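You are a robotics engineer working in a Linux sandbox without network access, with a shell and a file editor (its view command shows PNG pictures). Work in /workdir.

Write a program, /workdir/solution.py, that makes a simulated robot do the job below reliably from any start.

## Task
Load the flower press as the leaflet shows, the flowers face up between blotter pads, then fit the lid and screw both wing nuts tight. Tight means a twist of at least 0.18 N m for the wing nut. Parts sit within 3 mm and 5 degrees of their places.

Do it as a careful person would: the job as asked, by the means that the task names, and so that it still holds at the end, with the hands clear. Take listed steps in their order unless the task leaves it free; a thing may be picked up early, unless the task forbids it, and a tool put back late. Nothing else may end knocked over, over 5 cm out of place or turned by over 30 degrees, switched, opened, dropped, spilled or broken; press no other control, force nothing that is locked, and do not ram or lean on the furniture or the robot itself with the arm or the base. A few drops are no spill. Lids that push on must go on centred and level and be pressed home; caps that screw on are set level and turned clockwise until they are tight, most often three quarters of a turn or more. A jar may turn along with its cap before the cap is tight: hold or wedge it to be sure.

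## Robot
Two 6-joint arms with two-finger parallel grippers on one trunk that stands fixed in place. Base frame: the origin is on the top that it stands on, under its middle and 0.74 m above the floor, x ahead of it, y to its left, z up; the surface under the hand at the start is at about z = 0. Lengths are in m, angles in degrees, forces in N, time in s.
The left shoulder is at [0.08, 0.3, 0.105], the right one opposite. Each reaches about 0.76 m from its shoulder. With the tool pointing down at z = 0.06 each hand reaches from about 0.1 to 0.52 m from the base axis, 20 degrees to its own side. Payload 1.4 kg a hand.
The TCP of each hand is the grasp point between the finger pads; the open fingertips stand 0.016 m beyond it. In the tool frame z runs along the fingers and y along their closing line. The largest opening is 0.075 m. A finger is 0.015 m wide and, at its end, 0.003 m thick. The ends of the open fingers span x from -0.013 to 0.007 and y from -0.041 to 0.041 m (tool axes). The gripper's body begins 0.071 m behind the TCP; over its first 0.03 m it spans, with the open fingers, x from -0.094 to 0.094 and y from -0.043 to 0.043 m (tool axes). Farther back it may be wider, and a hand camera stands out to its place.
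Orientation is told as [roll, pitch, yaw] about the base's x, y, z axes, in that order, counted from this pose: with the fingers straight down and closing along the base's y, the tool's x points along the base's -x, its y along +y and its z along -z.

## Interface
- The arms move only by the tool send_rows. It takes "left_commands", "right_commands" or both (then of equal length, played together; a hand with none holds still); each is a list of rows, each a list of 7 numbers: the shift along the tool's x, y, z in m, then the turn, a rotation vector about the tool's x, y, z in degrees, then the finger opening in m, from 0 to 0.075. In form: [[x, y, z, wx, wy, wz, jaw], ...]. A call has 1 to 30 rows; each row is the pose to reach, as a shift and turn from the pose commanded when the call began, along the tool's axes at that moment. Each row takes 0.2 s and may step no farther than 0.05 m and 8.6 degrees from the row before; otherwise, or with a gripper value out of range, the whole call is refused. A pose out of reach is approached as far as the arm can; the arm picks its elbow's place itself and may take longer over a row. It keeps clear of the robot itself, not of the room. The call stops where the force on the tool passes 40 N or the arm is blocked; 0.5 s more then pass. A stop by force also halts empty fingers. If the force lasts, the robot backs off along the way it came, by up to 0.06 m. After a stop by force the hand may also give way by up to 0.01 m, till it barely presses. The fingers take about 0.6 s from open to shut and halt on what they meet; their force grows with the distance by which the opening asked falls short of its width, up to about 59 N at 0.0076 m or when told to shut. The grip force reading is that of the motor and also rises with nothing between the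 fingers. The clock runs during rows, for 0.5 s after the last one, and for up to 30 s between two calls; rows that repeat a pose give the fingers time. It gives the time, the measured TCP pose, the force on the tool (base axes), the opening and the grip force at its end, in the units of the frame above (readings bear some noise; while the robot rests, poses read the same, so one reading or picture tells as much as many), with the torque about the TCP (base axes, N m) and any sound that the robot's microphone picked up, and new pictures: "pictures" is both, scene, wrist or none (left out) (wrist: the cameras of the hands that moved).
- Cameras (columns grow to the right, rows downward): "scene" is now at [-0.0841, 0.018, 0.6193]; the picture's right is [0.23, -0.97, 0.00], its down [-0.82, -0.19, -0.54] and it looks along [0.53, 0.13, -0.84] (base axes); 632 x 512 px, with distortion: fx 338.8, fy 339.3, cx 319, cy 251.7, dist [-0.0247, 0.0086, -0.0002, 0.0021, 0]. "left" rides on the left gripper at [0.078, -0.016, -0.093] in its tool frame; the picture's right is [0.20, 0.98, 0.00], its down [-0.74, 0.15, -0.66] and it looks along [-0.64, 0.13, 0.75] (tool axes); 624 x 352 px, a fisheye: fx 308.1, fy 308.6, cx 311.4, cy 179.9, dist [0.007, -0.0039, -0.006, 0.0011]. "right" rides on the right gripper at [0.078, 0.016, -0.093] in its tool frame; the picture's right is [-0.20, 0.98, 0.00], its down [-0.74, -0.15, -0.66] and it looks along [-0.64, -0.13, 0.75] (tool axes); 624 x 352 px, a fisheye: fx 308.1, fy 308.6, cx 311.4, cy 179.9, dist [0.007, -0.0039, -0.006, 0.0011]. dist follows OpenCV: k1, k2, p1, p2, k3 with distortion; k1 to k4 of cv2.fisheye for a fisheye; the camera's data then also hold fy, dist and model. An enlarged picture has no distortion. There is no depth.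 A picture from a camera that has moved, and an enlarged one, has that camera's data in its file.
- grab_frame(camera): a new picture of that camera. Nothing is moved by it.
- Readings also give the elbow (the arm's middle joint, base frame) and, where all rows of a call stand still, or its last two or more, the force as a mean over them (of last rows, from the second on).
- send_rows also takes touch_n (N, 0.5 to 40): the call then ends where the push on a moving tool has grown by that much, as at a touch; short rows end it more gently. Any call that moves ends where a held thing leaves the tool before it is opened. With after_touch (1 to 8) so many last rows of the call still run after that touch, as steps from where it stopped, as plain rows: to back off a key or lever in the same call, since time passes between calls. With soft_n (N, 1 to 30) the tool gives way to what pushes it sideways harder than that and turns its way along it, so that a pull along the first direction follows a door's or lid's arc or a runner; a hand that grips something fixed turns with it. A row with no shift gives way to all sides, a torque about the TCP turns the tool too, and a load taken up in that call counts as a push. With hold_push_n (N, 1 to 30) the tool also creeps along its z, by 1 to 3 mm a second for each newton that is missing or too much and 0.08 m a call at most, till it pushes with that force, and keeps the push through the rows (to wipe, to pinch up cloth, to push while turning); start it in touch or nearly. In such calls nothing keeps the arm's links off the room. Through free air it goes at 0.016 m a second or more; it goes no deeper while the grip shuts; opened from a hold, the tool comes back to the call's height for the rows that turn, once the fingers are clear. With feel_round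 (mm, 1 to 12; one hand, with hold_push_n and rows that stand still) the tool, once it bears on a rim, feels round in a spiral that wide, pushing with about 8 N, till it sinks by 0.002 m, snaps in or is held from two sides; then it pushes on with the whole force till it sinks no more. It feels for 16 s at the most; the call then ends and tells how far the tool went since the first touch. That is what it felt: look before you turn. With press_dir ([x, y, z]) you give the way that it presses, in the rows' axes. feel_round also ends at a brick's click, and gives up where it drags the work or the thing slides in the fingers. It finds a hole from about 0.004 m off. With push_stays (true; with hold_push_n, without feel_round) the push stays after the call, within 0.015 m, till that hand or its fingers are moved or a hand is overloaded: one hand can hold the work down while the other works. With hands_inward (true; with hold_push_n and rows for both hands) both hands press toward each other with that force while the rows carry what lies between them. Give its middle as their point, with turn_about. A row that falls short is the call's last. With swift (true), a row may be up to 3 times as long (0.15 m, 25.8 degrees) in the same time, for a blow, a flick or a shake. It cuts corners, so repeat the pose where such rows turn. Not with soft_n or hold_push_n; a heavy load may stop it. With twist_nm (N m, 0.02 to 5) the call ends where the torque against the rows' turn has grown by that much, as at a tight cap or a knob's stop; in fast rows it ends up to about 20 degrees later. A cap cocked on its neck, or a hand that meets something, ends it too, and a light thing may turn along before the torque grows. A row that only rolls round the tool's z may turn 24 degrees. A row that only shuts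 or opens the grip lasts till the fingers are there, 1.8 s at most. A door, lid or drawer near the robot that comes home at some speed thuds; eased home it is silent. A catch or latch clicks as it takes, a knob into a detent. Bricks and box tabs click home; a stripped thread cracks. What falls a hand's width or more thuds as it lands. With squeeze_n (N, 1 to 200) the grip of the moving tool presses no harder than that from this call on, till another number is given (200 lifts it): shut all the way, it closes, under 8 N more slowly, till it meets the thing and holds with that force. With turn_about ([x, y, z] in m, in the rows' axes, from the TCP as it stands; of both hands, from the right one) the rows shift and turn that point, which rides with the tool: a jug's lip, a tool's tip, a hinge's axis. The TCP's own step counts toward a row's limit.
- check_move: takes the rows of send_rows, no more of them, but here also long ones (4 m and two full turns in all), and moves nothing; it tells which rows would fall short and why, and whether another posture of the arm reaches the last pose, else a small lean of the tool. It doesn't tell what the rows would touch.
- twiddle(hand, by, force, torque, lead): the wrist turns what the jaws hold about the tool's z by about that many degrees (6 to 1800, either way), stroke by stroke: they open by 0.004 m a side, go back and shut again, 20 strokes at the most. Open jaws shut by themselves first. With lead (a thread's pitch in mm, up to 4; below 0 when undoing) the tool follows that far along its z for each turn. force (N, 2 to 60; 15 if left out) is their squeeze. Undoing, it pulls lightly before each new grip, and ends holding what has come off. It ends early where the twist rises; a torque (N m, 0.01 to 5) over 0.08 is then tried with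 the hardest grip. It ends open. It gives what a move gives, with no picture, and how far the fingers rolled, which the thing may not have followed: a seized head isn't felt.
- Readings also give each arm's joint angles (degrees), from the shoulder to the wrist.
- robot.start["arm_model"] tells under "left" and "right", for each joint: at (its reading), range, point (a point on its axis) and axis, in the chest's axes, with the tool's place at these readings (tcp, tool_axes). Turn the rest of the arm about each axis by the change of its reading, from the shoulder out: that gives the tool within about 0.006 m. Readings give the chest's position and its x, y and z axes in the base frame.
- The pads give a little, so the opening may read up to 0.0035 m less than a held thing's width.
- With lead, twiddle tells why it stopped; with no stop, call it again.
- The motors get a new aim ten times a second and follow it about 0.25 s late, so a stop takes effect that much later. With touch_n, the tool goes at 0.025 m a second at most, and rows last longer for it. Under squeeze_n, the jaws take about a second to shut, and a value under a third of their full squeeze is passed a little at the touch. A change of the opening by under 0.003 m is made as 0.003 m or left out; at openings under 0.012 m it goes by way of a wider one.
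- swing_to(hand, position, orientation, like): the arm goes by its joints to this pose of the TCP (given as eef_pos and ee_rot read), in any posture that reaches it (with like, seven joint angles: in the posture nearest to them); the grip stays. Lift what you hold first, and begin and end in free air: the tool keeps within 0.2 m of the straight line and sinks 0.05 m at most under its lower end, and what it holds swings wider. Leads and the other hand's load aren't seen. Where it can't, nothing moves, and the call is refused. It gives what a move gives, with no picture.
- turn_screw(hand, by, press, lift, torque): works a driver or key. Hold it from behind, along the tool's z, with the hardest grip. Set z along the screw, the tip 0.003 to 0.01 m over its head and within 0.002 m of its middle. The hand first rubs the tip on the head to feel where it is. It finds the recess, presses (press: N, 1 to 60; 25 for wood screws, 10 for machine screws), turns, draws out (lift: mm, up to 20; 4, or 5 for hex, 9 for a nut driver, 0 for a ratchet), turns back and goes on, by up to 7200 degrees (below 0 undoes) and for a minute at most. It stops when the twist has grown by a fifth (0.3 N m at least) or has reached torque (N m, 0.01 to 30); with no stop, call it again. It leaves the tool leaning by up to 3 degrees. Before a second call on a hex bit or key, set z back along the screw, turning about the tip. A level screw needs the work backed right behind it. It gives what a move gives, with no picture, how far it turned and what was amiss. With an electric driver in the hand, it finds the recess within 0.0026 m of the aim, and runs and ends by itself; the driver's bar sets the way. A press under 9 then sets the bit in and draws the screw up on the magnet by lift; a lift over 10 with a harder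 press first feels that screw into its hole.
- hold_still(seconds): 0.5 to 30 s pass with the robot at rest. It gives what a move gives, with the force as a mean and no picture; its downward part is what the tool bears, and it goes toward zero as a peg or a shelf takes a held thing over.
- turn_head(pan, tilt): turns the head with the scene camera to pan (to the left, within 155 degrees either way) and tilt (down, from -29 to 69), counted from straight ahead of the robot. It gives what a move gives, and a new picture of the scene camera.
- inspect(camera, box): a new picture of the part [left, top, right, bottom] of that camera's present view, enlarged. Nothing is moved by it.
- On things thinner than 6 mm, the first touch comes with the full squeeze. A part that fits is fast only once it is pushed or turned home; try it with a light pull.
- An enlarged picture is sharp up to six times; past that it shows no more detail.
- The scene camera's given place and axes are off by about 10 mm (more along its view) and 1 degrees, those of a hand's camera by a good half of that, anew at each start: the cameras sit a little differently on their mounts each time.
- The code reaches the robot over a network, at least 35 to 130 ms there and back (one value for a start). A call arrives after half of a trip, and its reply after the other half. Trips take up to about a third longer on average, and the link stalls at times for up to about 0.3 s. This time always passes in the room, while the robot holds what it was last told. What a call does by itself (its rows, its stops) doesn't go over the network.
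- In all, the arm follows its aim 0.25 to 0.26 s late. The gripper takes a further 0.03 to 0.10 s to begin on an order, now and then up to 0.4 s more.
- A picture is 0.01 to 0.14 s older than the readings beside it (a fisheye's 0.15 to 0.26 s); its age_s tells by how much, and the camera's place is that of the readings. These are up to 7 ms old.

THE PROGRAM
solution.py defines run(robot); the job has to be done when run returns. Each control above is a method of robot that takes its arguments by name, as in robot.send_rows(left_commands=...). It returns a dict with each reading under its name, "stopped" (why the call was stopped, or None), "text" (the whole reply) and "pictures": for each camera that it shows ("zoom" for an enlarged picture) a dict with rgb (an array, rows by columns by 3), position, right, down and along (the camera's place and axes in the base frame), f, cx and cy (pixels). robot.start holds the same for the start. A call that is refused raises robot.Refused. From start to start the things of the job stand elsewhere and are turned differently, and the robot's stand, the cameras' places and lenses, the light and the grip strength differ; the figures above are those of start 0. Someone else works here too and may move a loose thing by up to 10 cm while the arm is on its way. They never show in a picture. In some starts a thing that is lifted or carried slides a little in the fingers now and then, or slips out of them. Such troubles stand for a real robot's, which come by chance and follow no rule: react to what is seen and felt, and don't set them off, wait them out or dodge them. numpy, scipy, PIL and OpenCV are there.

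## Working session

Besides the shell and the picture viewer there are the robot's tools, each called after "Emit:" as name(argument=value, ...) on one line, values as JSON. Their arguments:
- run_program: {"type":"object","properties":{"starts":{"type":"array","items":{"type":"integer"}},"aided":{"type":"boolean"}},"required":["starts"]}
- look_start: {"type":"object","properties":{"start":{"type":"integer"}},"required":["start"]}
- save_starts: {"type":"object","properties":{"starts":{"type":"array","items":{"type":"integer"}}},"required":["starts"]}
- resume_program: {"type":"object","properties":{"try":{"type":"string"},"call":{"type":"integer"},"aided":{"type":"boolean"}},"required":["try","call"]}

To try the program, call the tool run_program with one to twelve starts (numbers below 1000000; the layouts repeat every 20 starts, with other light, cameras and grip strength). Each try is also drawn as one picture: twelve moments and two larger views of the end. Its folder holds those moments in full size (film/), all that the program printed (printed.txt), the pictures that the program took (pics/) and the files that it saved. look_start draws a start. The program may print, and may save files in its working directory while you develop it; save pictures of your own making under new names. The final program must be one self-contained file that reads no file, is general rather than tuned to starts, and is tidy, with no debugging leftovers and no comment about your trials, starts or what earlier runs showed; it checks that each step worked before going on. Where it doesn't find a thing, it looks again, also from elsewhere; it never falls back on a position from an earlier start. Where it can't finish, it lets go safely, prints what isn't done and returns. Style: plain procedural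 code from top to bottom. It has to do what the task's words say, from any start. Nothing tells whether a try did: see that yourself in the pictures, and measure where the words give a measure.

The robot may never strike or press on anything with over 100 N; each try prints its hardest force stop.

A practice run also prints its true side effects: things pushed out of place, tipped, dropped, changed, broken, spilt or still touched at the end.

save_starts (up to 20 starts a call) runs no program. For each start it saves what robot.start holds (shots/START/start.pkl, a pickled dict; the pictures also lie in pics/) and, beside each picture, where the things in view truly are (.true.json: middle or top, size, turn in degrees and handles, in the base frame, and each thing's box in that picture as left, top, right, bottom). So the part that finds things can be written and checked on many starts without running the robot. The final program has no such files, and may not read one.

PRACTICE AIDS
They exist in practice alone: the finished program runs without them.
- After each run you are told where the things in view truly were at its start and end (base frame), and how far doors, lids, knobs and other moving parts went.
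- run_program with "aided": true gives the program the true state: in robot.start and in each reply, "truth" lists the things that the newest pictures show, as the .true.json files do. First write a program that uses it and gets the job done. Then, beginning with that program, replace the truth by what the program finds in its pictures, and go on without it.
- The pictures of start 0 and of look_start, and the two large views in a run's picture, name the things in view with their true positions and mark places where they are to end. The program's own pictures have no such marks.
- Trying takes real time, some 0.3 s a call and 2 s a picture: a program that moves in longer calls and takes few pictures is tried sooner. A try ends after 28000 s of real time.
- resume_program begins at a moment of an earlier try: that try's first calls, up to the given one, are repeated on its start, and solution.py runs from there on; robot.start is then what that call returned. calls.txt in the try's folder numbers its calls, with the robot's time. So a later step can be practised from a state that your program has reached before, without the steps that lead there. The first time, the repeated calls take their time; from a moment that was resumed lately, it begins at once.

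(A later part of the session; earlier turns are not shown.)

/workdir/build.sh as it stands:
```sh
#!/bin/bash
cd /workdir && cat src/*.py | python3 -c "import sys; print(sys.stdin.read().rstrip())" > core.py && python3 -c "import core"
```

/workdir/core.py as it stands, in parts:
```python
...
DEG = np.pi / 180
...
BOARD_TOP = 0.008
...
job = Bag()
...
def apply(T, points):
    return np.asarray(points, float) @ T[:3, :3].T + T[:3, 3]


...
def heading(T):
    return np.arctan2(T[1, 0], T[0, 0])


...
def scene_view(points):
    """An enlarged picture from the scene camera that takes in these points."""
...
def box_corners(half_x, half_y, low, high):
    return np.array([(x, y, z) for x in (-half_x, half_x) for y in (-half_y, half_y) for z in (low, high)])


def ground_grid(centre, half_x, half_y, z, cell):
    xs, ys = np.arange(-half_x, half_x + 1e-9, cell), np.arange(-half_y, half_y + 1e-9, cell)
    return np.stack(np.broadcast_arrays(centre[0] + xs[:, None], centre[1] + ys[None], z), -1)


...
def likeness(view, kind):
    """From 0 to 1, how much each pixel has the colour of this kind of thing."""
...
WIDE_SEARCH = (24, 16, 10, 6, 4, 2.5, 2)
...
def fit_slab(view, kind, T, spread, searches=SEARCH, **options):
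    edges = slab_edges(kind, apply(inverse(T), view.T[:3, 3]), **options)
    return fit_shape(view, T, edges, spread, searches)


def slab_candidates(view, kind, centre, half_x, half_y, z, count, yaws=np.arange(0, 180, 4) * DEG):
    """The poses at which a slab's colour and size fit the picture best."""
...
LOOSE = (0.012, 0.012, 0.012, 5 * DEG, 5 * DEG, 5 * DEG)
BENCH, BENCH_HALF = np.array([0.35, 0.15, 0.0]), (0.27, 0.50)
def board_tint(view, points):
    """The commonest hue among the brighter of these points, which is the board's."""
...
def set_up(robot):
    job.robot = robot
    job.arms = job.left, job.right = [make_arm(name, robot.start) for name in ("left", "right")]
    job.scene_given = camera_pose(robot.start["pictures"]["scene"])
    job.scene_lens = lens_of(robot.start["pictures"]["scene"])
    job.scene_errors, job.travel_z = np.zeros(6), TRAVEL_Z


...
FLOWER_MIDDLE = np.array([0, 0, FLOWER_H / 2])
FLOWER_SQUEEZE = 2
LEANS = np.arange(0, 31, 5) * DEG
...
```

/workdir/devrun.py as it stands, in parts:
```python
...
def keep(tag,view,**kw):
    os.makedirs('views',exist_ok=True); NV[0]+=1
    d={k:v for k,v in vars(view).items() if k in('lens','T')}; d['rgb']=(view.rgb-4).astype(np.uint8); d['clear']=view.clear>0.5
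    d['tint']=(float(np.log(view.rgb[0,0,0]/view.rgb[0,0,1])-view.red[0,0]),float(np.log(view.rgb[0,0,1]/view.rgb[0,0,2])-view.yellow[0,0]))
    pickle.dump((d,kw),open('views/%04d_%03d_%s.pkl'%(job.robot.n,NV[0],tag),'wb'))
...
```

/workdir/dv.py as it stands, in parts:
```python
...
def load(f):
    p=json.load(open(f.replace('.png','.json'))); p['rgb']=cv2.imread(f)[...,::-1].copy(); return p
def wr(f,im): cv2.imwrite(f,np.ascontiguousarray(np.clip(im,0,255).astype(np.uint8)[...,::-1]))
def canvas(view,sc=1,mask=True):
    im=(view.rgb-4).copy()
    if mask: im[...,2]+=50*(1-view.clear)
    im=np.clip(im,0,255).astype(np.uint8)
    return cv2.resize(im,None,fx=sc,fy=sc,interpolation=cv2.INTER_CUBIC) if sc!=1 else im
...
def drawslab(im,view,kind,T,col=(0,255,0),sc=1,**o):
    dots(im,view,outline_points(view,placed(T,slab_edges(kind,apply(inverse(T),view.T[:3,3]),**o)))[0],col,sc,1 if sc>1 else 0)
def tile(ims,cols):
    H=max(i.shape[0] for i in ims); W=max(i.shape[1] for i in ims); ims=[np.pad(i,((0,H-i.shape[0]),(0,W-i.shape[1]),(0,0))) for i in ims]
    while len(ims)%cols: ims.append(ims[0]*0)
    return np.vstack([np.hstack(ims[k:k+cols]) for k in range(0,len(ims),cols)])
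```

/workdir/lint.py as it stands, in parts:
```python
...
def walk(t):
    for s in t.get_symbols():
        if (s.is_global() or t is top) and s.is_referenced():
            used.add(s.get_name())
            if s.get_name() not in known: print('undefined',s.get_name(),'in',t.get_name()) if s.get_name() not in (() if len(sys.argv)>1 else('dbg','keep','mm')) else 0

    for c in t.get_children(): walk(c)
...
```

```bash
cd /workdir && cat src/80_nuts.py src/90_run.py; cat devrun.py
```

```text
# ---------------------------------------------------------------- wing nuts

PITCH, BOLT_END_R, CHAMFER, CLEARANCE = 0.001, 0.002, 0.0018, 0.00045
NUT_LEAN = 12 * DEG
NUT_TILTS = np.array([0, 90, 121]) * DEG
NUT_LOOSE = (0.006, 0.006, 0.003, 5 * DEG, 5 * DEG, 15 * DEG)
STANDING = (0.006, 0.006, 0.0003, 1 * DEG, 1 * DEG, 15 * DEG)
NUT_HELD = (0.002, 0.002, 0.001, 4 * DEG, 4 * DEG, 4 * DEG)
THREADED = (0.004, 0.004, 0.0005, 1 * DEG, 1 * DEG, 15 * DEG)
STIFFNESS = 80.0
BEARERS = np.array([False, True, True, False, False, False])
# The wrist's reading at the twist asked for, its own friction included.
TIGHT = 0.18 + 0.12


def nut_view(arm, place):
    return hand_view(arm, box_corners(0.03, 0.03, -0.015, 0.022) + place)


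def see_nut(view, T, spread, **options):
    fit = fit_nut(view, T, spread, **options)
    keep("nut", view, T0=T, T=fit.T)
    dbg("nut %.2f %.2f" % (fit.cover, fit.snug), mm(gap(fit.T, T)), mm(fit.T[:3, 3]), "yaw %.0f" % (heading(fit.T) / DEG))
    if fit.cover < 0.8 or fit.snug < 0.6:
        raise Mishap("the nut is not where it was")
    return fit.T


def see_loose_nut(arm, place):
    """Fits a nut that stands, or lies on its side, near a place."""
    view, floors = nut_view(arm, place), (BOARD_TOP, 0.0)
    near = spots(view, "brass", place, (0.025, 0.025), place[2] + 0.007, 0.009, 0.2)
    T = see_nut(view, pose(p=np.r_[near[0].p[:2], place[2]] if near else place), NUT_LOOSE, floors=floors, tilts=NUT_TILTS)
    z = min(floors, key=lambda z: abs(z - T[2, 3]))
    if T[2, 2] > np.cos(5 * DEG) and abs(z - T[2, 3]) < 0.004:
        T = see_nut(view, level(*T[:2, 3], z, heading(T)), STANDING)
    return T


def is_lying(T):
    return T[2, 2] < 0.7


def nut_grip(arm, nut, T):
    """The way in which a hand takes a nut: best by its hub; a lying one by its wing tips, with a far lean."""
    if is_lying(T):
        place, back = apply(T, 0.0145 * UP), np.arctan2(-T[1, 2], -T[0, 2])
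        tip_z = apply(T, np.vstack(nut_parts()))[:, 2].min() + 0.0008
        ways = [(back, SCOOP_LEAN, 0), (back + np.pi, -0.85 * SCOOP_LEAN, 0.5)]
    else:
        place, tip_z = T[:3, 3], T[2, 3] + 0.0015
        ways = [(heading(T) + quarter * 90 * DEG, lean, 2 * (quarter % 2) + 3 * abs(lean - NUT_LEAN))
                for quarter in range(4) for lean in np.arange(0, 25, 4) * DEG]
    points, options = obstacles(nut), []
    for yaw, lean, cost in ways:
        grip = hand_over(place, tip_z, yaw, lean)
        cost += 0.1 * abs(wrap(yaw - azimuth(arm, place))) + 2 * (arm is job.right) + 0.6 * failures_at(place, arm.name)
        options.append(Bag(T=grip, arm=arm, cost=cost + crowding(arm, grip, NUT_JAW, points)))
    return first_in_reach(arm, options, 4 * DEG)


def take_nut(nut):
    """Picks up a nut; gives the hand that holds it and its pose in that hand."""
    T, arm = level(*nut.p[:2], BOARD_TOP, azimuth(job.left, nut.p)), None
    for looks in range(5):
        grip = min(filter(None, (nut_grip(hand, nut, T) for hand in job.arms)), key=lambda grip: grip.cost, default=None)
        if grip is None:
            raise Mishap("the nut lies out of reach")
        if grip.arm is arm and (looks == 4 or np.linalg.norm(gap(grip.T, tool(arm))[3:]) < 12 * DEG):
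            break
        arm = grip.arm
        park(job.right if arm is job.left else job.left)
        travel(arm, above(arm, grip.T, 0.03), None if apart(tool(arm)[:3, 3], nut.p) > 0.05 else 0.08,
               exact=True, jaw=NUT_JAW)
        T = see_loose_nut(arm, np.r_[T[:2, 3], BOARD_TOP])
    dbg("grip", arm.name, "cost %.1f lean %.0f" % (grip.cost, tilt(grip.T) / DEG))
    approach(arm, grip.T, 0.0008, 0.014)
    grip_nut(arm)
    job.things = [thing for thing in job.things if thing is not nut]
    return arm, nut_in_hand(arm, T)


def grip_nut(arm):
    width = set_jaw(arm, 0.0, squeeze_n=200)
    dbg("width", width)
    if min(abs(width - 2 * HUB_R + 0.001), abs(width - 0.0322)) > 0.0025:
        raise Mishap("the nut was not gripped")


def nut_in_hand(arm, T):
    """The pose in the hand of a nut that the fingers have centred."""
    hold = inverse(tool(arm)) @ T
    hold[1, 3] = 0
    return hold


def turned(T, place, angle):
    """The pose turned about the upright through a place."""
    R = spin(angle * UP)
    return pose(R @ T[:3, :3], place + R @ (T[:3, 3] - place))


def arc(T, place, angle, drift=np.zeros(3), step=7 * DEG):
    """Poses that turn the tool about the upright through a place, which drifts meanwhile."""
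    count = int(abs(angle) / step) + 1
    return [nudged(turned(T, place, share * angle), np.r_[share * drift, 0, 0, 0])
            for share in np.arange(1, count + 1) / count]


def bolt_tip(side):
    return apply(job.press, (side * BOLT_X, 0, BOLT_TOP - RESTING_TOP["base"]))


def see_bolt(view, tip):
    """Where the tip of a bolt truly is, by its steel against the lid; None if it does not show."""
    away = unit((tip - view.T[:3, 3]) * [1, 1, 0])
    end = oval((0, 0, 0), BOLT_END_R, BOLT_END_R, 30, RED_ENDS, True)
    edges = [straight(-0.007 * UP, -0.002 * UP, side * np.cross(away, UP), RED_ENDS, 0.0005, -BOLT_R) for side in (-1, 1)]
    fit = fit_shape(view, pose(p=tip), np.vstack(edges + [end[unit(end[:, :3]) @ away > 0.6]]),
                    (0.003, 0.003, 1e-5, 1e-3, 1e-3, 1e-3), WIDE_SEARCH)
    dbg("bolt %.2f" % fit.share, fit.count, mm(fit.T[:3, 3] - tip))
    return fit.T[:3, 3] if fit.share > 0.6 and fit.count > 17 else None


def sinking(offset):
    """How far a nut that is off the middle of a bolt sinks before it rests on the chamfer."""
    return CHAMFER * np.clip(1 - (offset - CLEARANCE) / (BOLT_R - BOLT_END_R), 0, 1)


def set_nut_on(side, hold):
    """Lowers the held nut on to a bolt till it finds the thread; gives its pose in the hand.

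    The depth at which a try ends tells how far off it was, and so where to aim next.
    """
    arm, tip = job.left, bolt_tip(side)

    def over(place, turn):
        T = pose(p=place + 0.0012 * UP) @ inverse(hold)
        return turned(T, place, azimuth(arm, tip) + turn - facing(T))

    turn = next((turn for turn in np.arange(90, 0, -10) * DEG
                 if reach(arm, raised(over(tip, turn), 0.014), 4 * DEG) is not None), 0)
    travel(arm, above(arm, over(tip, turn), 0.013), step=0.025, exact=True)
    shifts = ground_grid((0, 0), 0.0025, 0.0025, 0, 0.0001)
    belief, low = np.exp(-0.5 * (shifts ** 2).sum(-1) / 0.0006 ** 2), None
    for _ in range(12):
        view = nut_view(arm, (tool(arm) @ hold)[:3, 3])
        hold, seen = inverse(tool(arm)) @ see_nut(view, tool(arm) @ hold, NUT_HELD), see_bolt(view, tip)
        if seen is None and low is None:
            raise Mishap("the bolt is not where it was")
        if seen is None:
            # The bolt has come up with the nut, which had caught the thread after all.
            move(arm, [low], 0.003)
            return hold
        tip = seen
        aim = tip + shifts.reshape(-1, 3)[cv2.GaussianBlur(belief, (0, 0), 3).argmax()]
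        approach(arm, over(aim, turn), 0.0004, 0.009, hold[:3, 3], 0.005)
        move(arm, [raised(tool(arm), -0.007)], 0.002)
        low = tool(arm)
        dbg("sunk", mm((low @ hold)[:3, 3] - tip), "aim", mm(aim - tip), arm.reply["left_contact_force"])
        fit = fit_nut(nut_view(arm, tip), low @ hold, NUT_HELD)
        hold = inverse(low) @ fit.T if fit.cover > 0.8 else hold
        off = (low @ hold)[:3, 3] - tip
        dbg("   seen %.2f" % fit.cover, mm(off))
        if off[2] < -CHAMFER - 0.0004 and arm.width > 0.008:
            return hold
        offset = np.linalg.norm((shifts - off)[..., :2], axis=-1)
        belief *= 0.05 + np.exp(-0.5 * ((off[2] + sinking(offset)) / 0.0006) ** 2)
        belief *= 0.1 + ramp(offset, 0.0002, 0.0007)
        move(arm, [raised(low, 0.008), above(arm, over(tip, turn), 0.013)], 0.004, exact=True)
    raise Mishap("the nut would not go on to its bolt")


def start_nut(side):
    """Fetches a nut and starts it on a bolt, or first stands it where the left hand can take its hub."""
    nut = find_thing("nut")
    try:
        arm, hold = take_nut(nut)
        if is_lying(tool(arm) @ hold):
            tip_over(arm, -1.3 * SCOOP_LEAN * np.sign(lean_of(tool(arm))), 0.016)
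        elif arm is job.right or arm.width > 0.02:
            twist, way = heading(tool(arm) @ hold) - facing(tool(arm)), azimuth(job.left, free_place())
            put_aside(arm, lambda yaw: abs(wrap(yaw + twist - way, np.pi)))
        else:
            hold = set_nut_on(side, hold)
            T = tool(arm) @ hold
            job.nuts_on[side] = Bag(T=T, home=T[:3, 3], z=T[2, 3], tight=False, missed=0)
            return hold
    except Mishap as mishap:
        dbg("MISHAP", mishap)
        job.failures += [(nut.p, arm.name) for arm in job.arms if not arm.parked]
        job.things = [thing for thing in job.things if thing is not nut]
        for arm in job.arms:
            if not arm.parked:
                put_aside(arm)
    return None


def bearing_down(arm, force):
    """By how much shoulder and elbow must be commanded on for the hand to press down with a force."""
    T, places, axes = chain(arm, posture(arm))
    torque = -force * BEARERS * jacobian(T[:3, 3], places, axes)[2]
    return torque / STIFFNESS + lag_along(arm, np.sign(torque))


def turn_nut(nut, hold):
    """Turns the held nut clockwise as far as the arm can, or till it is tight, and lets it go.

    Near the lid the hand bears down, so that the press does not turn along.
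    """
    arm, close = job.left, nut.z < job.top + 0.0012
    T, place = tool(arm), (tool(arm) @ hold)[:3, 3]
    angle = max(wrap(facing(T) - azimuth(arm, place)) + 90 * DEG, 25 * DEG)
    while angle > 0 and reach(arm, turned(T, place, -angle), 3 * DEG) is None:
        angle -= 3 * DEG
    drift = np.r_[(nut.home - place)[:2], -0.0005 - PITCH * angle / (2 * np.pi)]
    path = [posture_for(arm, goal) for goal in arc(T, place, -angle, drift, (5 if close else 7) * DEG)]
    commands, motor, _ = commands_for(arm, path)
    if close:
        down = arm.motor + bearing_down(arm, 7)
        commands = [np.where(BEARERS, down + q - posture(arm), command) for q, command in zip(path, commands)]
        play(arm, [down] * 2)
    free = send(arm, commands + [commands[-1]] * 2 + [motor + lag_along(arm, 0)], twist_nm=0.09)
    dbg("turned", free, "%.0f" % (angle / DEG), "z %.1f" % (nut.z * 1000), arm.width, arm.reply["left_contact_force"], arm.reply["left_wrist_torque"], mm(apply(tool(arm), (0, 0, TIP))))
    if not free:
        arm.command = read_pose(arm.reply, arm.name)
        nut.tight = close and wind_up(hold)
    nut.z -= PITCH * ((facing(T) - facing(tool(arm)) + 0.5) % (2 * np.pi) - 0.5) / (2 * np.pi)
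    nut.T = level(*(tool(arm) @ hold)[:2, 3], nut.z, heading(tool(arm) @ hold))
    set_jaw(arm, WING_JAW)
    get_in_step(arm)


def wind_up(hold):
    """Bears down and winds the wrist up against the held nut in small steps; tells whether it got tight."""
    arm = job.left
    T, place, q0 = tool(arm), (tool(arm) @ hold)[:3, 3], posture(arm)
    down, lead, twists = arm.motor + bearing_down(arm, 8), 3.5 * DEG, [0.0, 0.0]
    play(arm, [down] * 3)
    while len(twists) < 16 and twists[-1] < TIGHT + 0.14 and min(twists[-2:]) < TIGHT + 0.03:
        q = reach(arm, turned(T, place, wrap(facing(tool(arm)) - facing(T)) - lead), 1.5 * DEG)
        if q is None:
            break
        play(arm, [down + q - q0] * 4)
        dbg("   push %.1f" % (lead / DEG), "yaw %.1f" % (facing(tool(arm)) / DEG), arm.width, arm.reply["left_contact_force"], arm.reply["left_wrist_torque"], mm(apply(tool(arm), (0, 0, TIP))))
        twists.append(arm.reply["left_wrist_torque"][2])
        lead = min(lead + 0.5 * DEG, 5.5 * DEG)
    play(arm, [arm.motor + lag_along(arm, 0)] * 2)
    return twists[-1] >= TIGHT + 0.14 or min(twists[-2:]) >= TIGHT + 0.03


def grip_on_bolt(nut):
    """Turns the open hand back round a nut and grips its hub; gives the nut's pose in the hand."""
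    arm, tips = job.left, pose(p=(0, 0, TIP))
    for looks in range(5):
        place, tip_z = nut.T[:3, 3], max(nut.z, job.top) + 0.003
        way = azimuth(arm, place)
        turn = wrap(heading(nut.T) - way - 18 * DEG, np.pi) + 18 * DEG
        if reach(arm, hand_over(place, tip_z, way + turn, NUT_LEAN), 3.5 * DEG) is None:
            turn -= np.pi * np.sign(turn)
        grip = hand_over(place, tip_z, way + turn, NUT_LEAN)
        miss = np.abs(gap(grip @ tips, tool(arm) @ tips))
        dbg("   miss", mm(miss), "turn %.0f" % (turn / DEG))
        if looks and np.all(miss < np.array([0.002, 0.002, 0.0013, 0.05, 0.05, 0.15]) * (0.8 + 0.2 * looks)):
            break
        back = wrap(facing(tool(arm)) - way) - turn
        move(arm, arc(raised(grip, 0.003), place, back)[::-1] + [grip], exact=True, jaw=WING_JAW)
        nut.T = see_nut(nut_view(arm, place), level(*place[:2], nut.z, heading(nut.T)), THREADED, floors=[nut.z])
    grip_nut(arm)
    return nut_in_hand(arm, nut.T)


def go_to_nut(side):
    """Brings the open hand down round a nut that sits on its bolt."""
    arm, nut, tip = job.left, job.nuts_on[side], bolt_tip(side)
    travel(arm, hand_over(tip, nut.z + 0.022, azimuth(arm, tip), NUT_LEAN), exact=True, jaw=WING_JAW)
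    try:
        nut.T = see_nut(nut_view(arm, tip), level(*tip[:2], nut.z, 0), THREADED, floors=[nut.z])
    except Mishap:
        nut.missed += 1
        if nut.missed > 1:
            del job.nuts_on[side]
        raise
    nut.home, nut.missed = nut.T[:3, 3], 0
    move(arm, [hand_over(nut.home, nut.z + 0.007, azimuth(arm, tip), NUT_LEAN)], 0.008)


def leave_nut(place):
    """Lifts the open hand off a nut, facing outward, as it reaches highest so."""
    arm = job.left
    T = raised(tool(arm), 0.005)
    way = arc(T, place, wrap(azimuth(arm, place) - facing(T)))
    move(arm, way + way_up(arm, way[-1], job.travel_z))


def screw_down(side, z):
    """Works the nut of one bolt down to a height, or till it is tight; fetches it first if need be."""
    for attempt in attempts(10, "a wing nut could not be screwed down"):
        try:
            if attempt:
                look_at_press()
            if side in job.nuts_on:
                go_to_nut(side)
            else:
                job.wanted["nut"] = 2 - len(job.nuts_on)
                hold = start_nut(side)
                if hold is None:
                    continue
                turn_nut(job.nuts_on[side], hold)
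            nut = job.nuts_on[side]
            nut.tight = False
            for _ in attempts(30, "a wing nut is stuck on its bolt"):
                if nut.tight or nut.z < z:
                    return leave_nut(nut.T[:3, 3])
                turn_nut(nut, grip_on_bolt(nut))
        except Mishap as mishap:
            dbg("MISHAP", mishap)
            if job.left.jaw == 0:
                set_jaw(job.left, WING_JAW)
            back_off(job.left)


def lid_slope():
    """Looks at the press; gives by how much the lid stands higher at one bolt than at the other."""
    view = look_at_press()
    top = raised(job.press, job.stack)
    for side in (-1, 1):
        hide(view, apply(top, np.vstack([ring(0.017, 0.02, 12), ring(0.012, 0, 12)]) + (side * BOLT_X, 0, 0)))
    fit = fit_slab(view, "lid", top, ON_TOP, WIDE_SEARCH, holes=False)
    dbg("lid %.2f" % fit.share, mm(gap(fit.T, top)), "slope %.2f" % (2000 * BOLT_X * fit.T[2, 0]))
    return 2 * BOLT_X * fit.T[2, 0] * (fit.share > 0.6)


def add_nuts():
    """Screws both nuts down by turns, so that the lid stays level on the flowers, till both are tight."""
    job.travel_z, nuts, slopes = 0.14, job.nuts_on, []
    for side in (1, -1):
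        slopes.append(lid_slope())
        screw_down(side, job.top + 0.0005)
    for _ in attempts(24, "a wing nut turns on without getting tight"):
        slopes.append(lid_slope())
        rise = slopes[-1] - np.median(slopes[:3])
        side = max((end for end in nuts if not nuts[end].tight), key=lambda end: end * rise + 0.0008 * (end != side))
        dbg("ROUND", side, "rise %.2f" % (rise * 1000))
        screw_down(side, nuts[side].z - 0.0003)
        if all(nut.tight for nut in nuts.values()):
            break
    # Tightening one nut may ease the other.
    for side in (-side, side):
        dbg("AGAIN", side)
        look_at_press()
        screw_down(side, nuts[side].z - 0.002)
        if not nuts[side].tight:
            raise Trouble("a wing nut turns on without getting tight")


# ---------------------------------------------------------------- the job

def take_stock():
    """Notes where the kit lies, once the arms are calibrated."""
    job.stack, job.top, job.top_kind = 0.0, RESTING_TOP["base"], "base"
    job.layer, job.things, job.nuts_on, job.failures = [], [], {}, []
    job.wanted = {**{colour: 3 for colour in LAYERS}, "nut": 2}
    base, lid = (next(mark.T for mark in job.marks if mark.kind == kind) for kind in ("base", "lid"))
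    set_press(base)
    job.slabs = {"lid": [lid], "pad": [fit.T for fit in find_slabs(scene_view, "pad", 4, [base, lid])]}
    places = np.array([T[:2, 3] for T in [base, lid, *job.slabs["pad"]]])
    job.back = places[:, 0].max() + 0.047, places[:, 1].min() - 0.25
    survey(scene_view)
    map_board()


def get_ready(robot):
    set_up(robot)
    first_survey()
    calibrate()
    take_stock()


def check_press():
    """Makes sure that the lid lies level on the full stack, with a nut down on each end."""
    view = look_at_press()
    for side, nut in job.nuts_on.items():
        fit = fit_nut(view, level(*bolt_tip(side)[:2], nut.z, 0), THREADED, floors=[nut.z])
        dbg("end nut %.2f %.2f" % (fit.cover, fit.snug), mm(fit.T[:3, 3] - bolt_tip(side)))
        hide(view, apply(fit.T, np.vstack(nut_parts())))
    fit = fit_slab(view, "lid", raised(job.press, job.stack), ON_TOP, holes=False)
    dbg("end lid %.2f" % fit.share, mm(gap(fit.T, raised(job.press, job.stack))))
    if fit.share < 0.6 or tilt(fit.T) > 4 * DEG:
        raise Trouble("the lid does not lie level")


def withdraw():
    """Lets go of everything and takes both hands clear."""
    for arm in getattr(job, "arms", ()):
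        try:
            if not arm.parked:
                back_off(arm)
                park(arm)
        except (Mishap, job.robot.Refused):
            print("The %s hand could not be taken all the way aside." % arm.name)


def run(robot):
    steps = [("finding the kit", get_ready, robot)]
    for colour in LAYERS:
        steps += [("the pad under the %s flowers" % colour, add_slab, "pad"),
                  ("the %s flowers" % colour, add_flowers, colour)]
    steps += [("the top pad", add_slab, "pad"), ("the lid", add_slab, "lid"), ("the wing nuts", add_nuts),
              ("the last check", check_press)]
    for index, (_, step, *arguments) in enumerate(steps):
        try:
            step(*arguments)
        except (Trouble, Mishap, robot.Refused) as trouble:
            print("Stopped: %s. Not done: %s." % (trouble, ", ".join(name for name, *_ in steps[index:])))
            break
    else:
        print("The press is loaded and both wing nuts are tight.")
    withdraw()
"""dev wrapper: records calls, allows checkpoints."""
import sys; sys.path.insert(0,'/workdir')
from dv import *
import os, traceback
class Rec:
    def __init__(s,robot):
        s.r=robot; s.start=robot.start; s.Refused=robot.Refused; s.n=0; s.log=[]; s.last=robot.start; s.truth=robot.start.get('truth')
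    def __getattr__(s,name):
        f=getattr(s.r,name)
        def g(**kw):
            r=f(**kw); s.n+=1; s.last=r
            if r.get('truth'): s.truth=r['truth']
            s.log.append((s.n,name,kw,{k:v for k,v in r.items() if k not in('pictures','text')}))
            odd=[k for k in r if not any(k.startswith(p) for p in('left_','right_','chest','head','time','text','stopped','pictures','truth')) and 'joints allow' not in k and 'stops so far' not in k]
            if r.get('stopped') or (odd and name!='inspect' and name!='grab_frame'): dbg('!! call',s.n,name,r.get('stopped'),[(k,r[k]) for k in odd])
            return r
        return g
F=[None]; T0=time.time()
def dbg(*a):
    if F[0] is None: F[0]=open('dbg.txt','a')
    print('[%d %ds]'%(getattr(getattr(job,'robot',None),'n',0),time.time()-T0),*a,file=F[0],flush=True)
core.dbg=dbg
def state(): return {k:v for k,v in vars(job).items() if k!='robot'}
def checkpoint(name):
    pickle.dump((job.robot.n,state()),open('ck_%s.pkl'%name,'wb')); dbg('CHECKPOINT',name)
def restore(robot,path):
    n,st=pickle.load(open(path,'rb')); vars(job).update(st); job.robot=robot; robot.n=n
    for a in job.arms: a.primed=getattr(a,'primed',False)
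NV=[0]
def keep(tag,view,**kw):
    os.makedirs('views',exist_ok=True); NV[0]+=1
    d={k:v for k,v in vars(view).items() if k in('lens','T')}; d['rgb']=(view.rgb-4).astype(np.uint8); d['clear']=view.clear>0.5
    d['tint']=(float(np.log(view.rgb[0,0,0]/view.rgb[0,0,1])-view.red[0,0]),float(np.log(view.rgb[0,0,1]/view.rgb[0,0,2])-view.yellow[0,0]))
    pickle.dump((d,kw),open('views/%04d_%03d_%s.pkl'%(job.robot.n,NV[0],tag),'wb'))
def getview(f):
    d,kw=pickle.load(open(f,'rb')); v=make_view(dict(d['lens'],rgb=d['rgb']),d['T'],d['tint']); v.clear=d['clear'].astype(np.float32); return v,kw
def guarded(robot,fn):
    R=Rec(robot)
    try: fn(R)
    except Exception: dbg(traceback.format_exc()); print(traceback.format_exc()[-300:])
    pickle.dump(R.log,open('log.pkl','wb')); pickle.dump(LAGS,open('lags.pkl','wb')); dbg('end cpu',time.process_time())
def spy(name,fn):
    f=getattr(core,name)
    def g(*a,**k):
        r=f(*a,**k); fn(r,*a,**k); return r
    setattr(core,name,g)
core.keep=keep
def mm(g): return (np.asarray(g)*np.r_[[1000]*3,[1/DEG]*3][:len(g)]).round(2)
core.mm=mm
LAGS=[]
_ll=core.learn_lag
def ll(arm,motor,direction,rate):
    LAGS.append((arm.name,rate,arm.motor.copy(),np.array(direction,float),lag_along(arm,direction)+motor-arm.motor,motor-arm.motor)); _ll(arm,motor,direction,rate)
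core.learn_lag=ll
```

```bash
cd /workdir && cat > strip.py <<'EOF'
"""core.py minus dbg()/keep() statements -> final.py"""
import ast,sys
src=open('core.py').read(); lines=src.split('\n'); tree=ast.parse(src); drop=set()
def isdbg(s):
    if isinstance(s,ast.Expr) and isinstance(s.value,ast.Call) and getattr(s.value.func,'id','') in('dbg','keep'): return True
    if isinstance(s,ast.If) and not s.orelse and all(isdbg(b) for b in s.body): return True
    return False
for n in ast.walk(tree):
    if isinstance(n,ast.stmt) and isdbg(n): drop|=set(range(n.lineno-1,n.end_lineno))
out='\n'.join(l for i,l in enumerate(lines) if i not in drop)
t=ast.parse(out)
# unused exception names
ls=out.split('\n')
for n in ast.walk(t):
    if isinstance(n,ast.ExceptHandler) and n.name and not any(isinstance(m,ast.Name) and m.id==n.name for b in n.body for m in ast.walk(b)):
        ls[n.lineno-1]=ls[n.lineno-1].replace(' as '+n.name,'')
out='\n'.join(ls); ast.parse(out)
open('final.py','w').write(out)
for i,l in enumerate(ls):
    if len(l)>120: print('long',i+1,len(l))
    if 'dbg' in l or 'mm(' in l.replace('per_mm(','') or 'keep(' in l: print('left',i+1,l)
print(len(ls),'lines')
EOF
sed -i 's/^FLOWER_SQUEEZE = 2/FLOWER_SQUEEZE = 3/' src/70_flowers.py && ./build.sh && python3 strip.py && cat lint.py | head -30; cat dv.py; ls runs/029_start16; cat runs/029_start16/dbg.txt | cut -c1-200 | head
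```

```text
long 312 121
long 903 121
long 1046 125
long 1240 127
long 1261 124
long 1285 121
long 1361 123
long 1366 121
long 1542 121
long 1548 125
long 1825 123
long 1858 121
long 1908 122
2197 lines
import ast,builtins,sys,symtable
f=sys.argv[1] if len(sys.argv)>1 else 'core.py'
src=open(f).read(); top=symtable.symtable(src,f,'exec')
known={s.get_name() for s in top.get_symbols() if s.is_assigned() or s.is_imported() or s.is_namespace()}|set(dir(builtins))
used=set()
def walk(t):
    for s in t.get_symbols():
        if (s.is_global() or t is top) and s.is_referenced():
            used.add(s.get_name())
            if s.get_name() not in known: print('undefined',s.get_name(),'in',t.get_name()) if s.get_name() not in (() if len(sys.argv)>1 else('dbg','keep','mm')) else 0

    for c in t.get_children(): walk(c)
walk(top)
print('unused:',sorted(n for n in known-set(dir(builtins))-used))
print('long lines:',[i+1 for i,l in enumerate(src.split('\n')) if len(l)>125 and 'dbg(' not in l and 'keep(' not in l])
import sys; sys.path.insert(0,'/workdir')
import core
from core import *
import json, pickle, glob, time, copy
np.set_printoptions(suppress=True,linewidth=170,precision=4)
def load(f):
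    p=json.load(open(f.replace('.png','.json'))); p['rgb']=cv2.imread(f)[...,::-1].copy(); return p
def wr(f,im): cv2.imwrite(f,np.ascontiguousarray(np.clip(im,0,255).astype(np.uint8)[...,::-1]))
def canvas(view,sc=1,mask=True):
    im=(view.rgb-4).copy()
    if mask: im[...,2]+=50*(1-view.clear)
    im=np.clip(im,0,255).astype(np.uint8)
    return cv2.resize(im,None,fx=sc,fy=sc,interpolation=cv2.INTER_CUBIC) if sc!=1 else im
def dots(im,view,pts,col=(0,255,0),sc=1,r=0):
    for a in project(view,np.asarray(pts).reshape(-1,3)): cv2.circle(im,tuple(int(v) for v in np.round((a+.5)*sc-.5)),r,col,-1)
def drawslab(im,view,kind,T,col=(0,255,0),sc=1,**o):
    dots(im,view,outline_points(view,placed(T,slab_edges(kind,apply(inverse(T),view.T[:3,3]),**o)))[0],col,sc,1 if sc>1 else 0)
def tile(ims,cols):
    H=max(i.shape[0] for i in ims); W=max(i.shape[1] for i in ims); ims=[np.pad(i,((0,H-i.shape[0]),(0,W-i.shape[1]),(0,0))) for i in ims]
    while len(ims)%cols: ims.append(ims[0]*0)
    return np.vstack([np.hstack(ims[k:k+cols]) for k in range(0,len(ims),cols)])
calls.txt
dbg.txt
film
film.png
lags.pkl
log.pkl
pics
printed.txt
solution.py
[12 15s] Traceback (most recent call last):
  File "/workdir/devrun.py", line 39, in guarded
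    try: fn(R)
         ~~^^^
  File "solution.py", line 44, in main
    if not job.side: side_pose()
                     ~~~~~~~~~^^
  File "solution.py", line 19, in side_pose
    p=np.array([0.16+back,-0.09,0.09]); yaw=np.arctan2(*(job.press[:2,3]-p[:2])[::-1])
                                                         ^^^^^^^^^
```

```bash
cd /workdir && ls runs/029_start16/pics runs/029_start16/film | head -40; cat runs/029_start16/calls.txt | cut -c1-150; cat mont.py; python3 mont.py tmp/a.png 4 0.6 $(ls runs/029_start16/pics/*.png | head -12)
```

```text
runs/029_start16/film:
00_0s.png
01_0s.png
02_0s.png
03_6s.png
04_6s.png
05_6s.png
06_6s.png
07_6s.png
08_6s.png
09_10s.png
10_10s.png
11_10s.png

runs/029_start16/pics:
000_left.json
000_left.png
000_right.json
000_right.png
000_scene.json
000_scene.png
001_zoom.json
001_zoom.png
002_zoom.json
002_zoom.png
003_zoom.json
003_zoom.png
004_zoom.json
004_zoom.png
005_zoom.json
005_zoom.png
006_zoom.json
006_zoom.png
007_zoom.json
007_zoom.png
008_zoom.json
008_zoom.png
1 0.1 s inspect
2 0.4 s inspect
3 0.8 s inspect
4 1.0 s inspect
5 1.1 s inspect
6 1.4 s inspect
7 1.5 s inspect
8 1.8 s inspect
9 3.2 s send_rows
10 6.0 s send_rows
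11 7.3 s send_rows
12 9.5 s send_rows
import sys, cv2, numpy as np
# usage: mont.py out cols [scale] files...
out=sys.argv[1]; cols=int(sys.argv[2]); sc=float(sys.argv[3]); fs=sys.argv[4:]
ims=[]
for f in fs:
    im=cv2.imread(f)
    if sc!=1: im=cv2.resize(im,None,fx=sc,fy=sc,interpolation=cv2.INTER_AREA if sc<1 else cv2.INTER_CUBIC)
    cv2.putText(im,'/'.join(f.split('/')[-3:]).replace('pics/','').replace('.png',''),(3,12),0,0.4,(0,255,0),1)
    ims.append(im)
H=max(i.shape[0] for i in ims); W=max(i.shape[1] for i in ims)
rows=(len(ims)+cols-1)//cols
M=np.zeros((rows*H,cols*W,3),np.uint8)
for k,im in enumerate(ims):
    M[k//cols*H:k//cols*H+im.shape[0],k%cols*W:k%cols*W+im.shape[1]]=im
cv2.imwrite(out,M)
```

View /workdir/tmp/a.png

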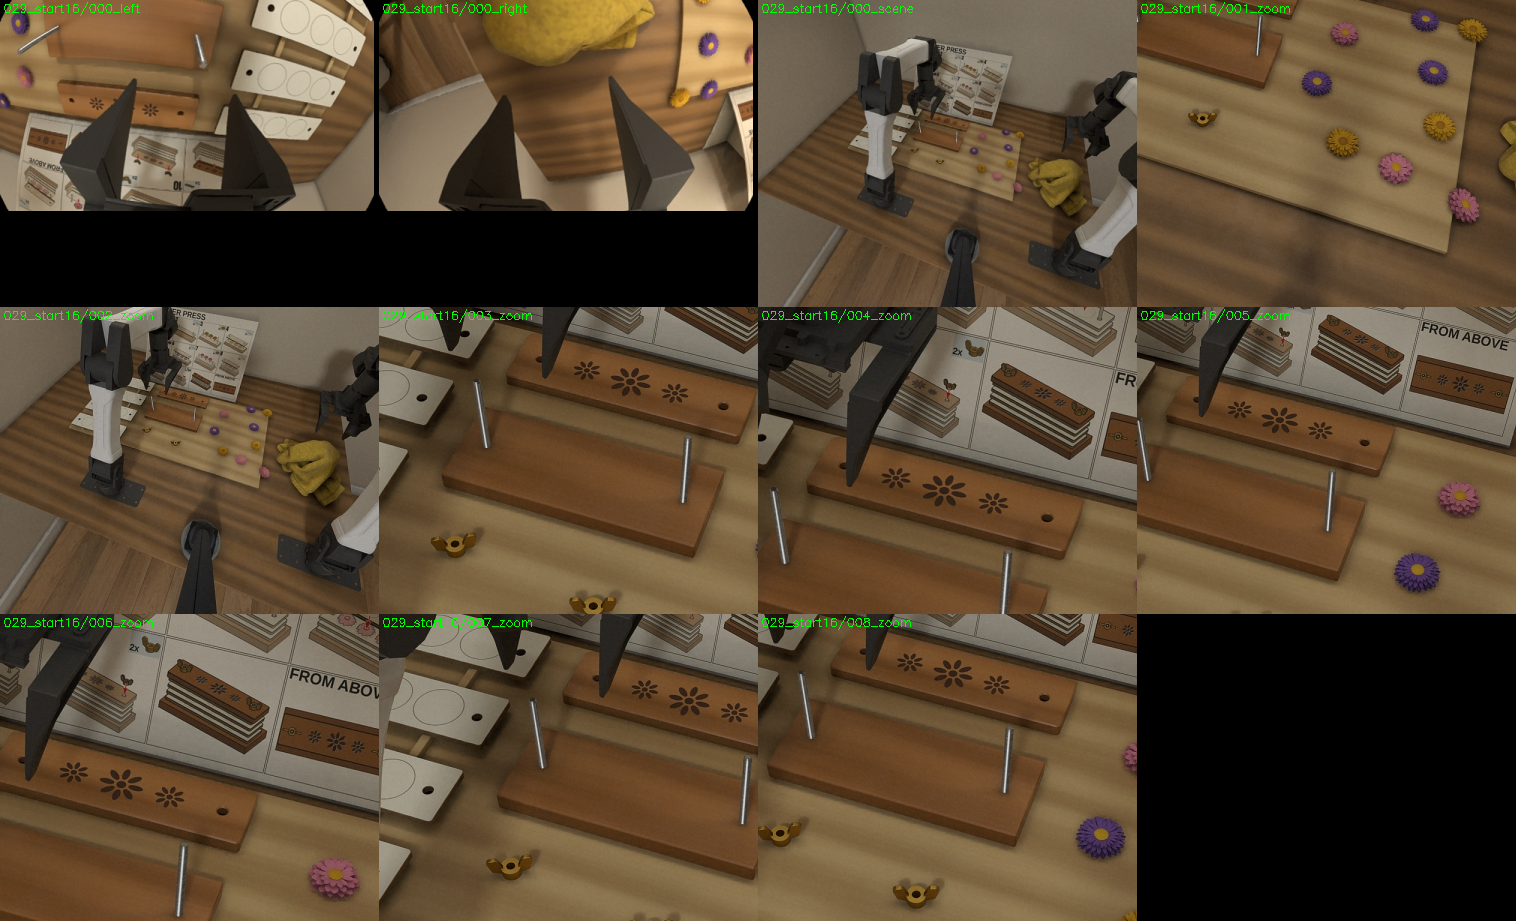

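```bash
cd /workdir && cat > tmp/fs.py <<'EOF'
import sys; sys.path.insert(0,'/workdir')
from dv import *
core.dbg=print; core.keep=lambda *a,**k:None; core.mm=lambda g:g
run=sys.argv[1]
start=pickle.load(open('shots/%s/start.pkl'%run.split('start')[-1],'rb'))
pics=sorted(glob.glob(run+'/pics/*zoom.png'))
class R:
    def __init__(s): s.start=start; s.k=0
    def inspect(s,camera,box):
        s.k+=1; return {'pictures':{'zoom':load(pics[s.k-1])}}
set_up(R())
job.scene_tint=None
middle = ground_grid((0.33, 0.03), 0.15, 0.2, BOARD_TOP, 0.006)
job.scene_tint = board_tint(scene_view(middle.reshape(-1, 3)), middle); print(job.scene_tint)
wide=scene_view(box_corners(BENCH_HALF[0] + 0.05, BENCH_HALF[1] + 0.05, 0, 0.02) + BENCH)
c=slab_candidates(wide,'lid',BENCH,*BENCH_HALF,0.02,6)
im=canvas(wide,2)
ims=[]
for T in c:
    drawslab(im,wide,'lid',T,sc=2)
    v=scene_view(apply(T, box_corners(0.125, 0.06, -0.02, 0.08)))
    fit=fit_slab(v,'lid',T,LOOSE,WIDE_SEARCH); print(T[:3,3],heading(T)/DEG,fit.share,fit.count,fit.T[:3,3])
    i=canvas(v); drawslab(i,v,'lid',T,(255,0,0)); drawslab(i,v,'lid',fit.T); ims.append(i)
l=likeness(wide,'lid')
wr('tmp/a.png',tile([im[100:612,200:832],cv2.resize(np.dstack([l*255]*3),None,fx=2,fy=2)[100:612,200:832]]+ims[:4],3))
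t=json.load(open(glob.glob('shots/16/pics/*scene.true.json')[0])); t=t['things'] if isinstance(t,dict) else t
print([(x['name'],x['centre'],x['yaw']) for x in t if 'lid' in x['name'] or 'base' in x['name']])
EOF
python3 tmp/fs.py runs/029_start16
```

```text
[0.1857 0.3875]
[0.392 0.238 0.02 ] 88.0 0.2897196261682243 62 [0.3852 0.2369 0.0269]
[0.521 0.232 0.02 ] 84.0 0.5111111111111111 92 [0.5065 0.2324 0.0315]
[0.461 0.166 0.02 ] 0.0 0.2850467289719626 61 [0.4628 0.1601 0.0136]
[0.521 0.181 0.02 ] 88.0 0.32323232323232326 64 [0.5061 0.183  0.0299]
[0.392 0.283 0.02 ] 88.0 0.1588785046728972 34 [0.3928 0.2788 0.0181]
[0.389 0.193 0.02 ] 88.0 0.1261682242990654 27 [0.389  0.1845 0.0192]
[('press base', [0.377, 0.22, 0.052], -90.0), ('press lid', [0.489, 0.22, 0.014], -90.0)]
```

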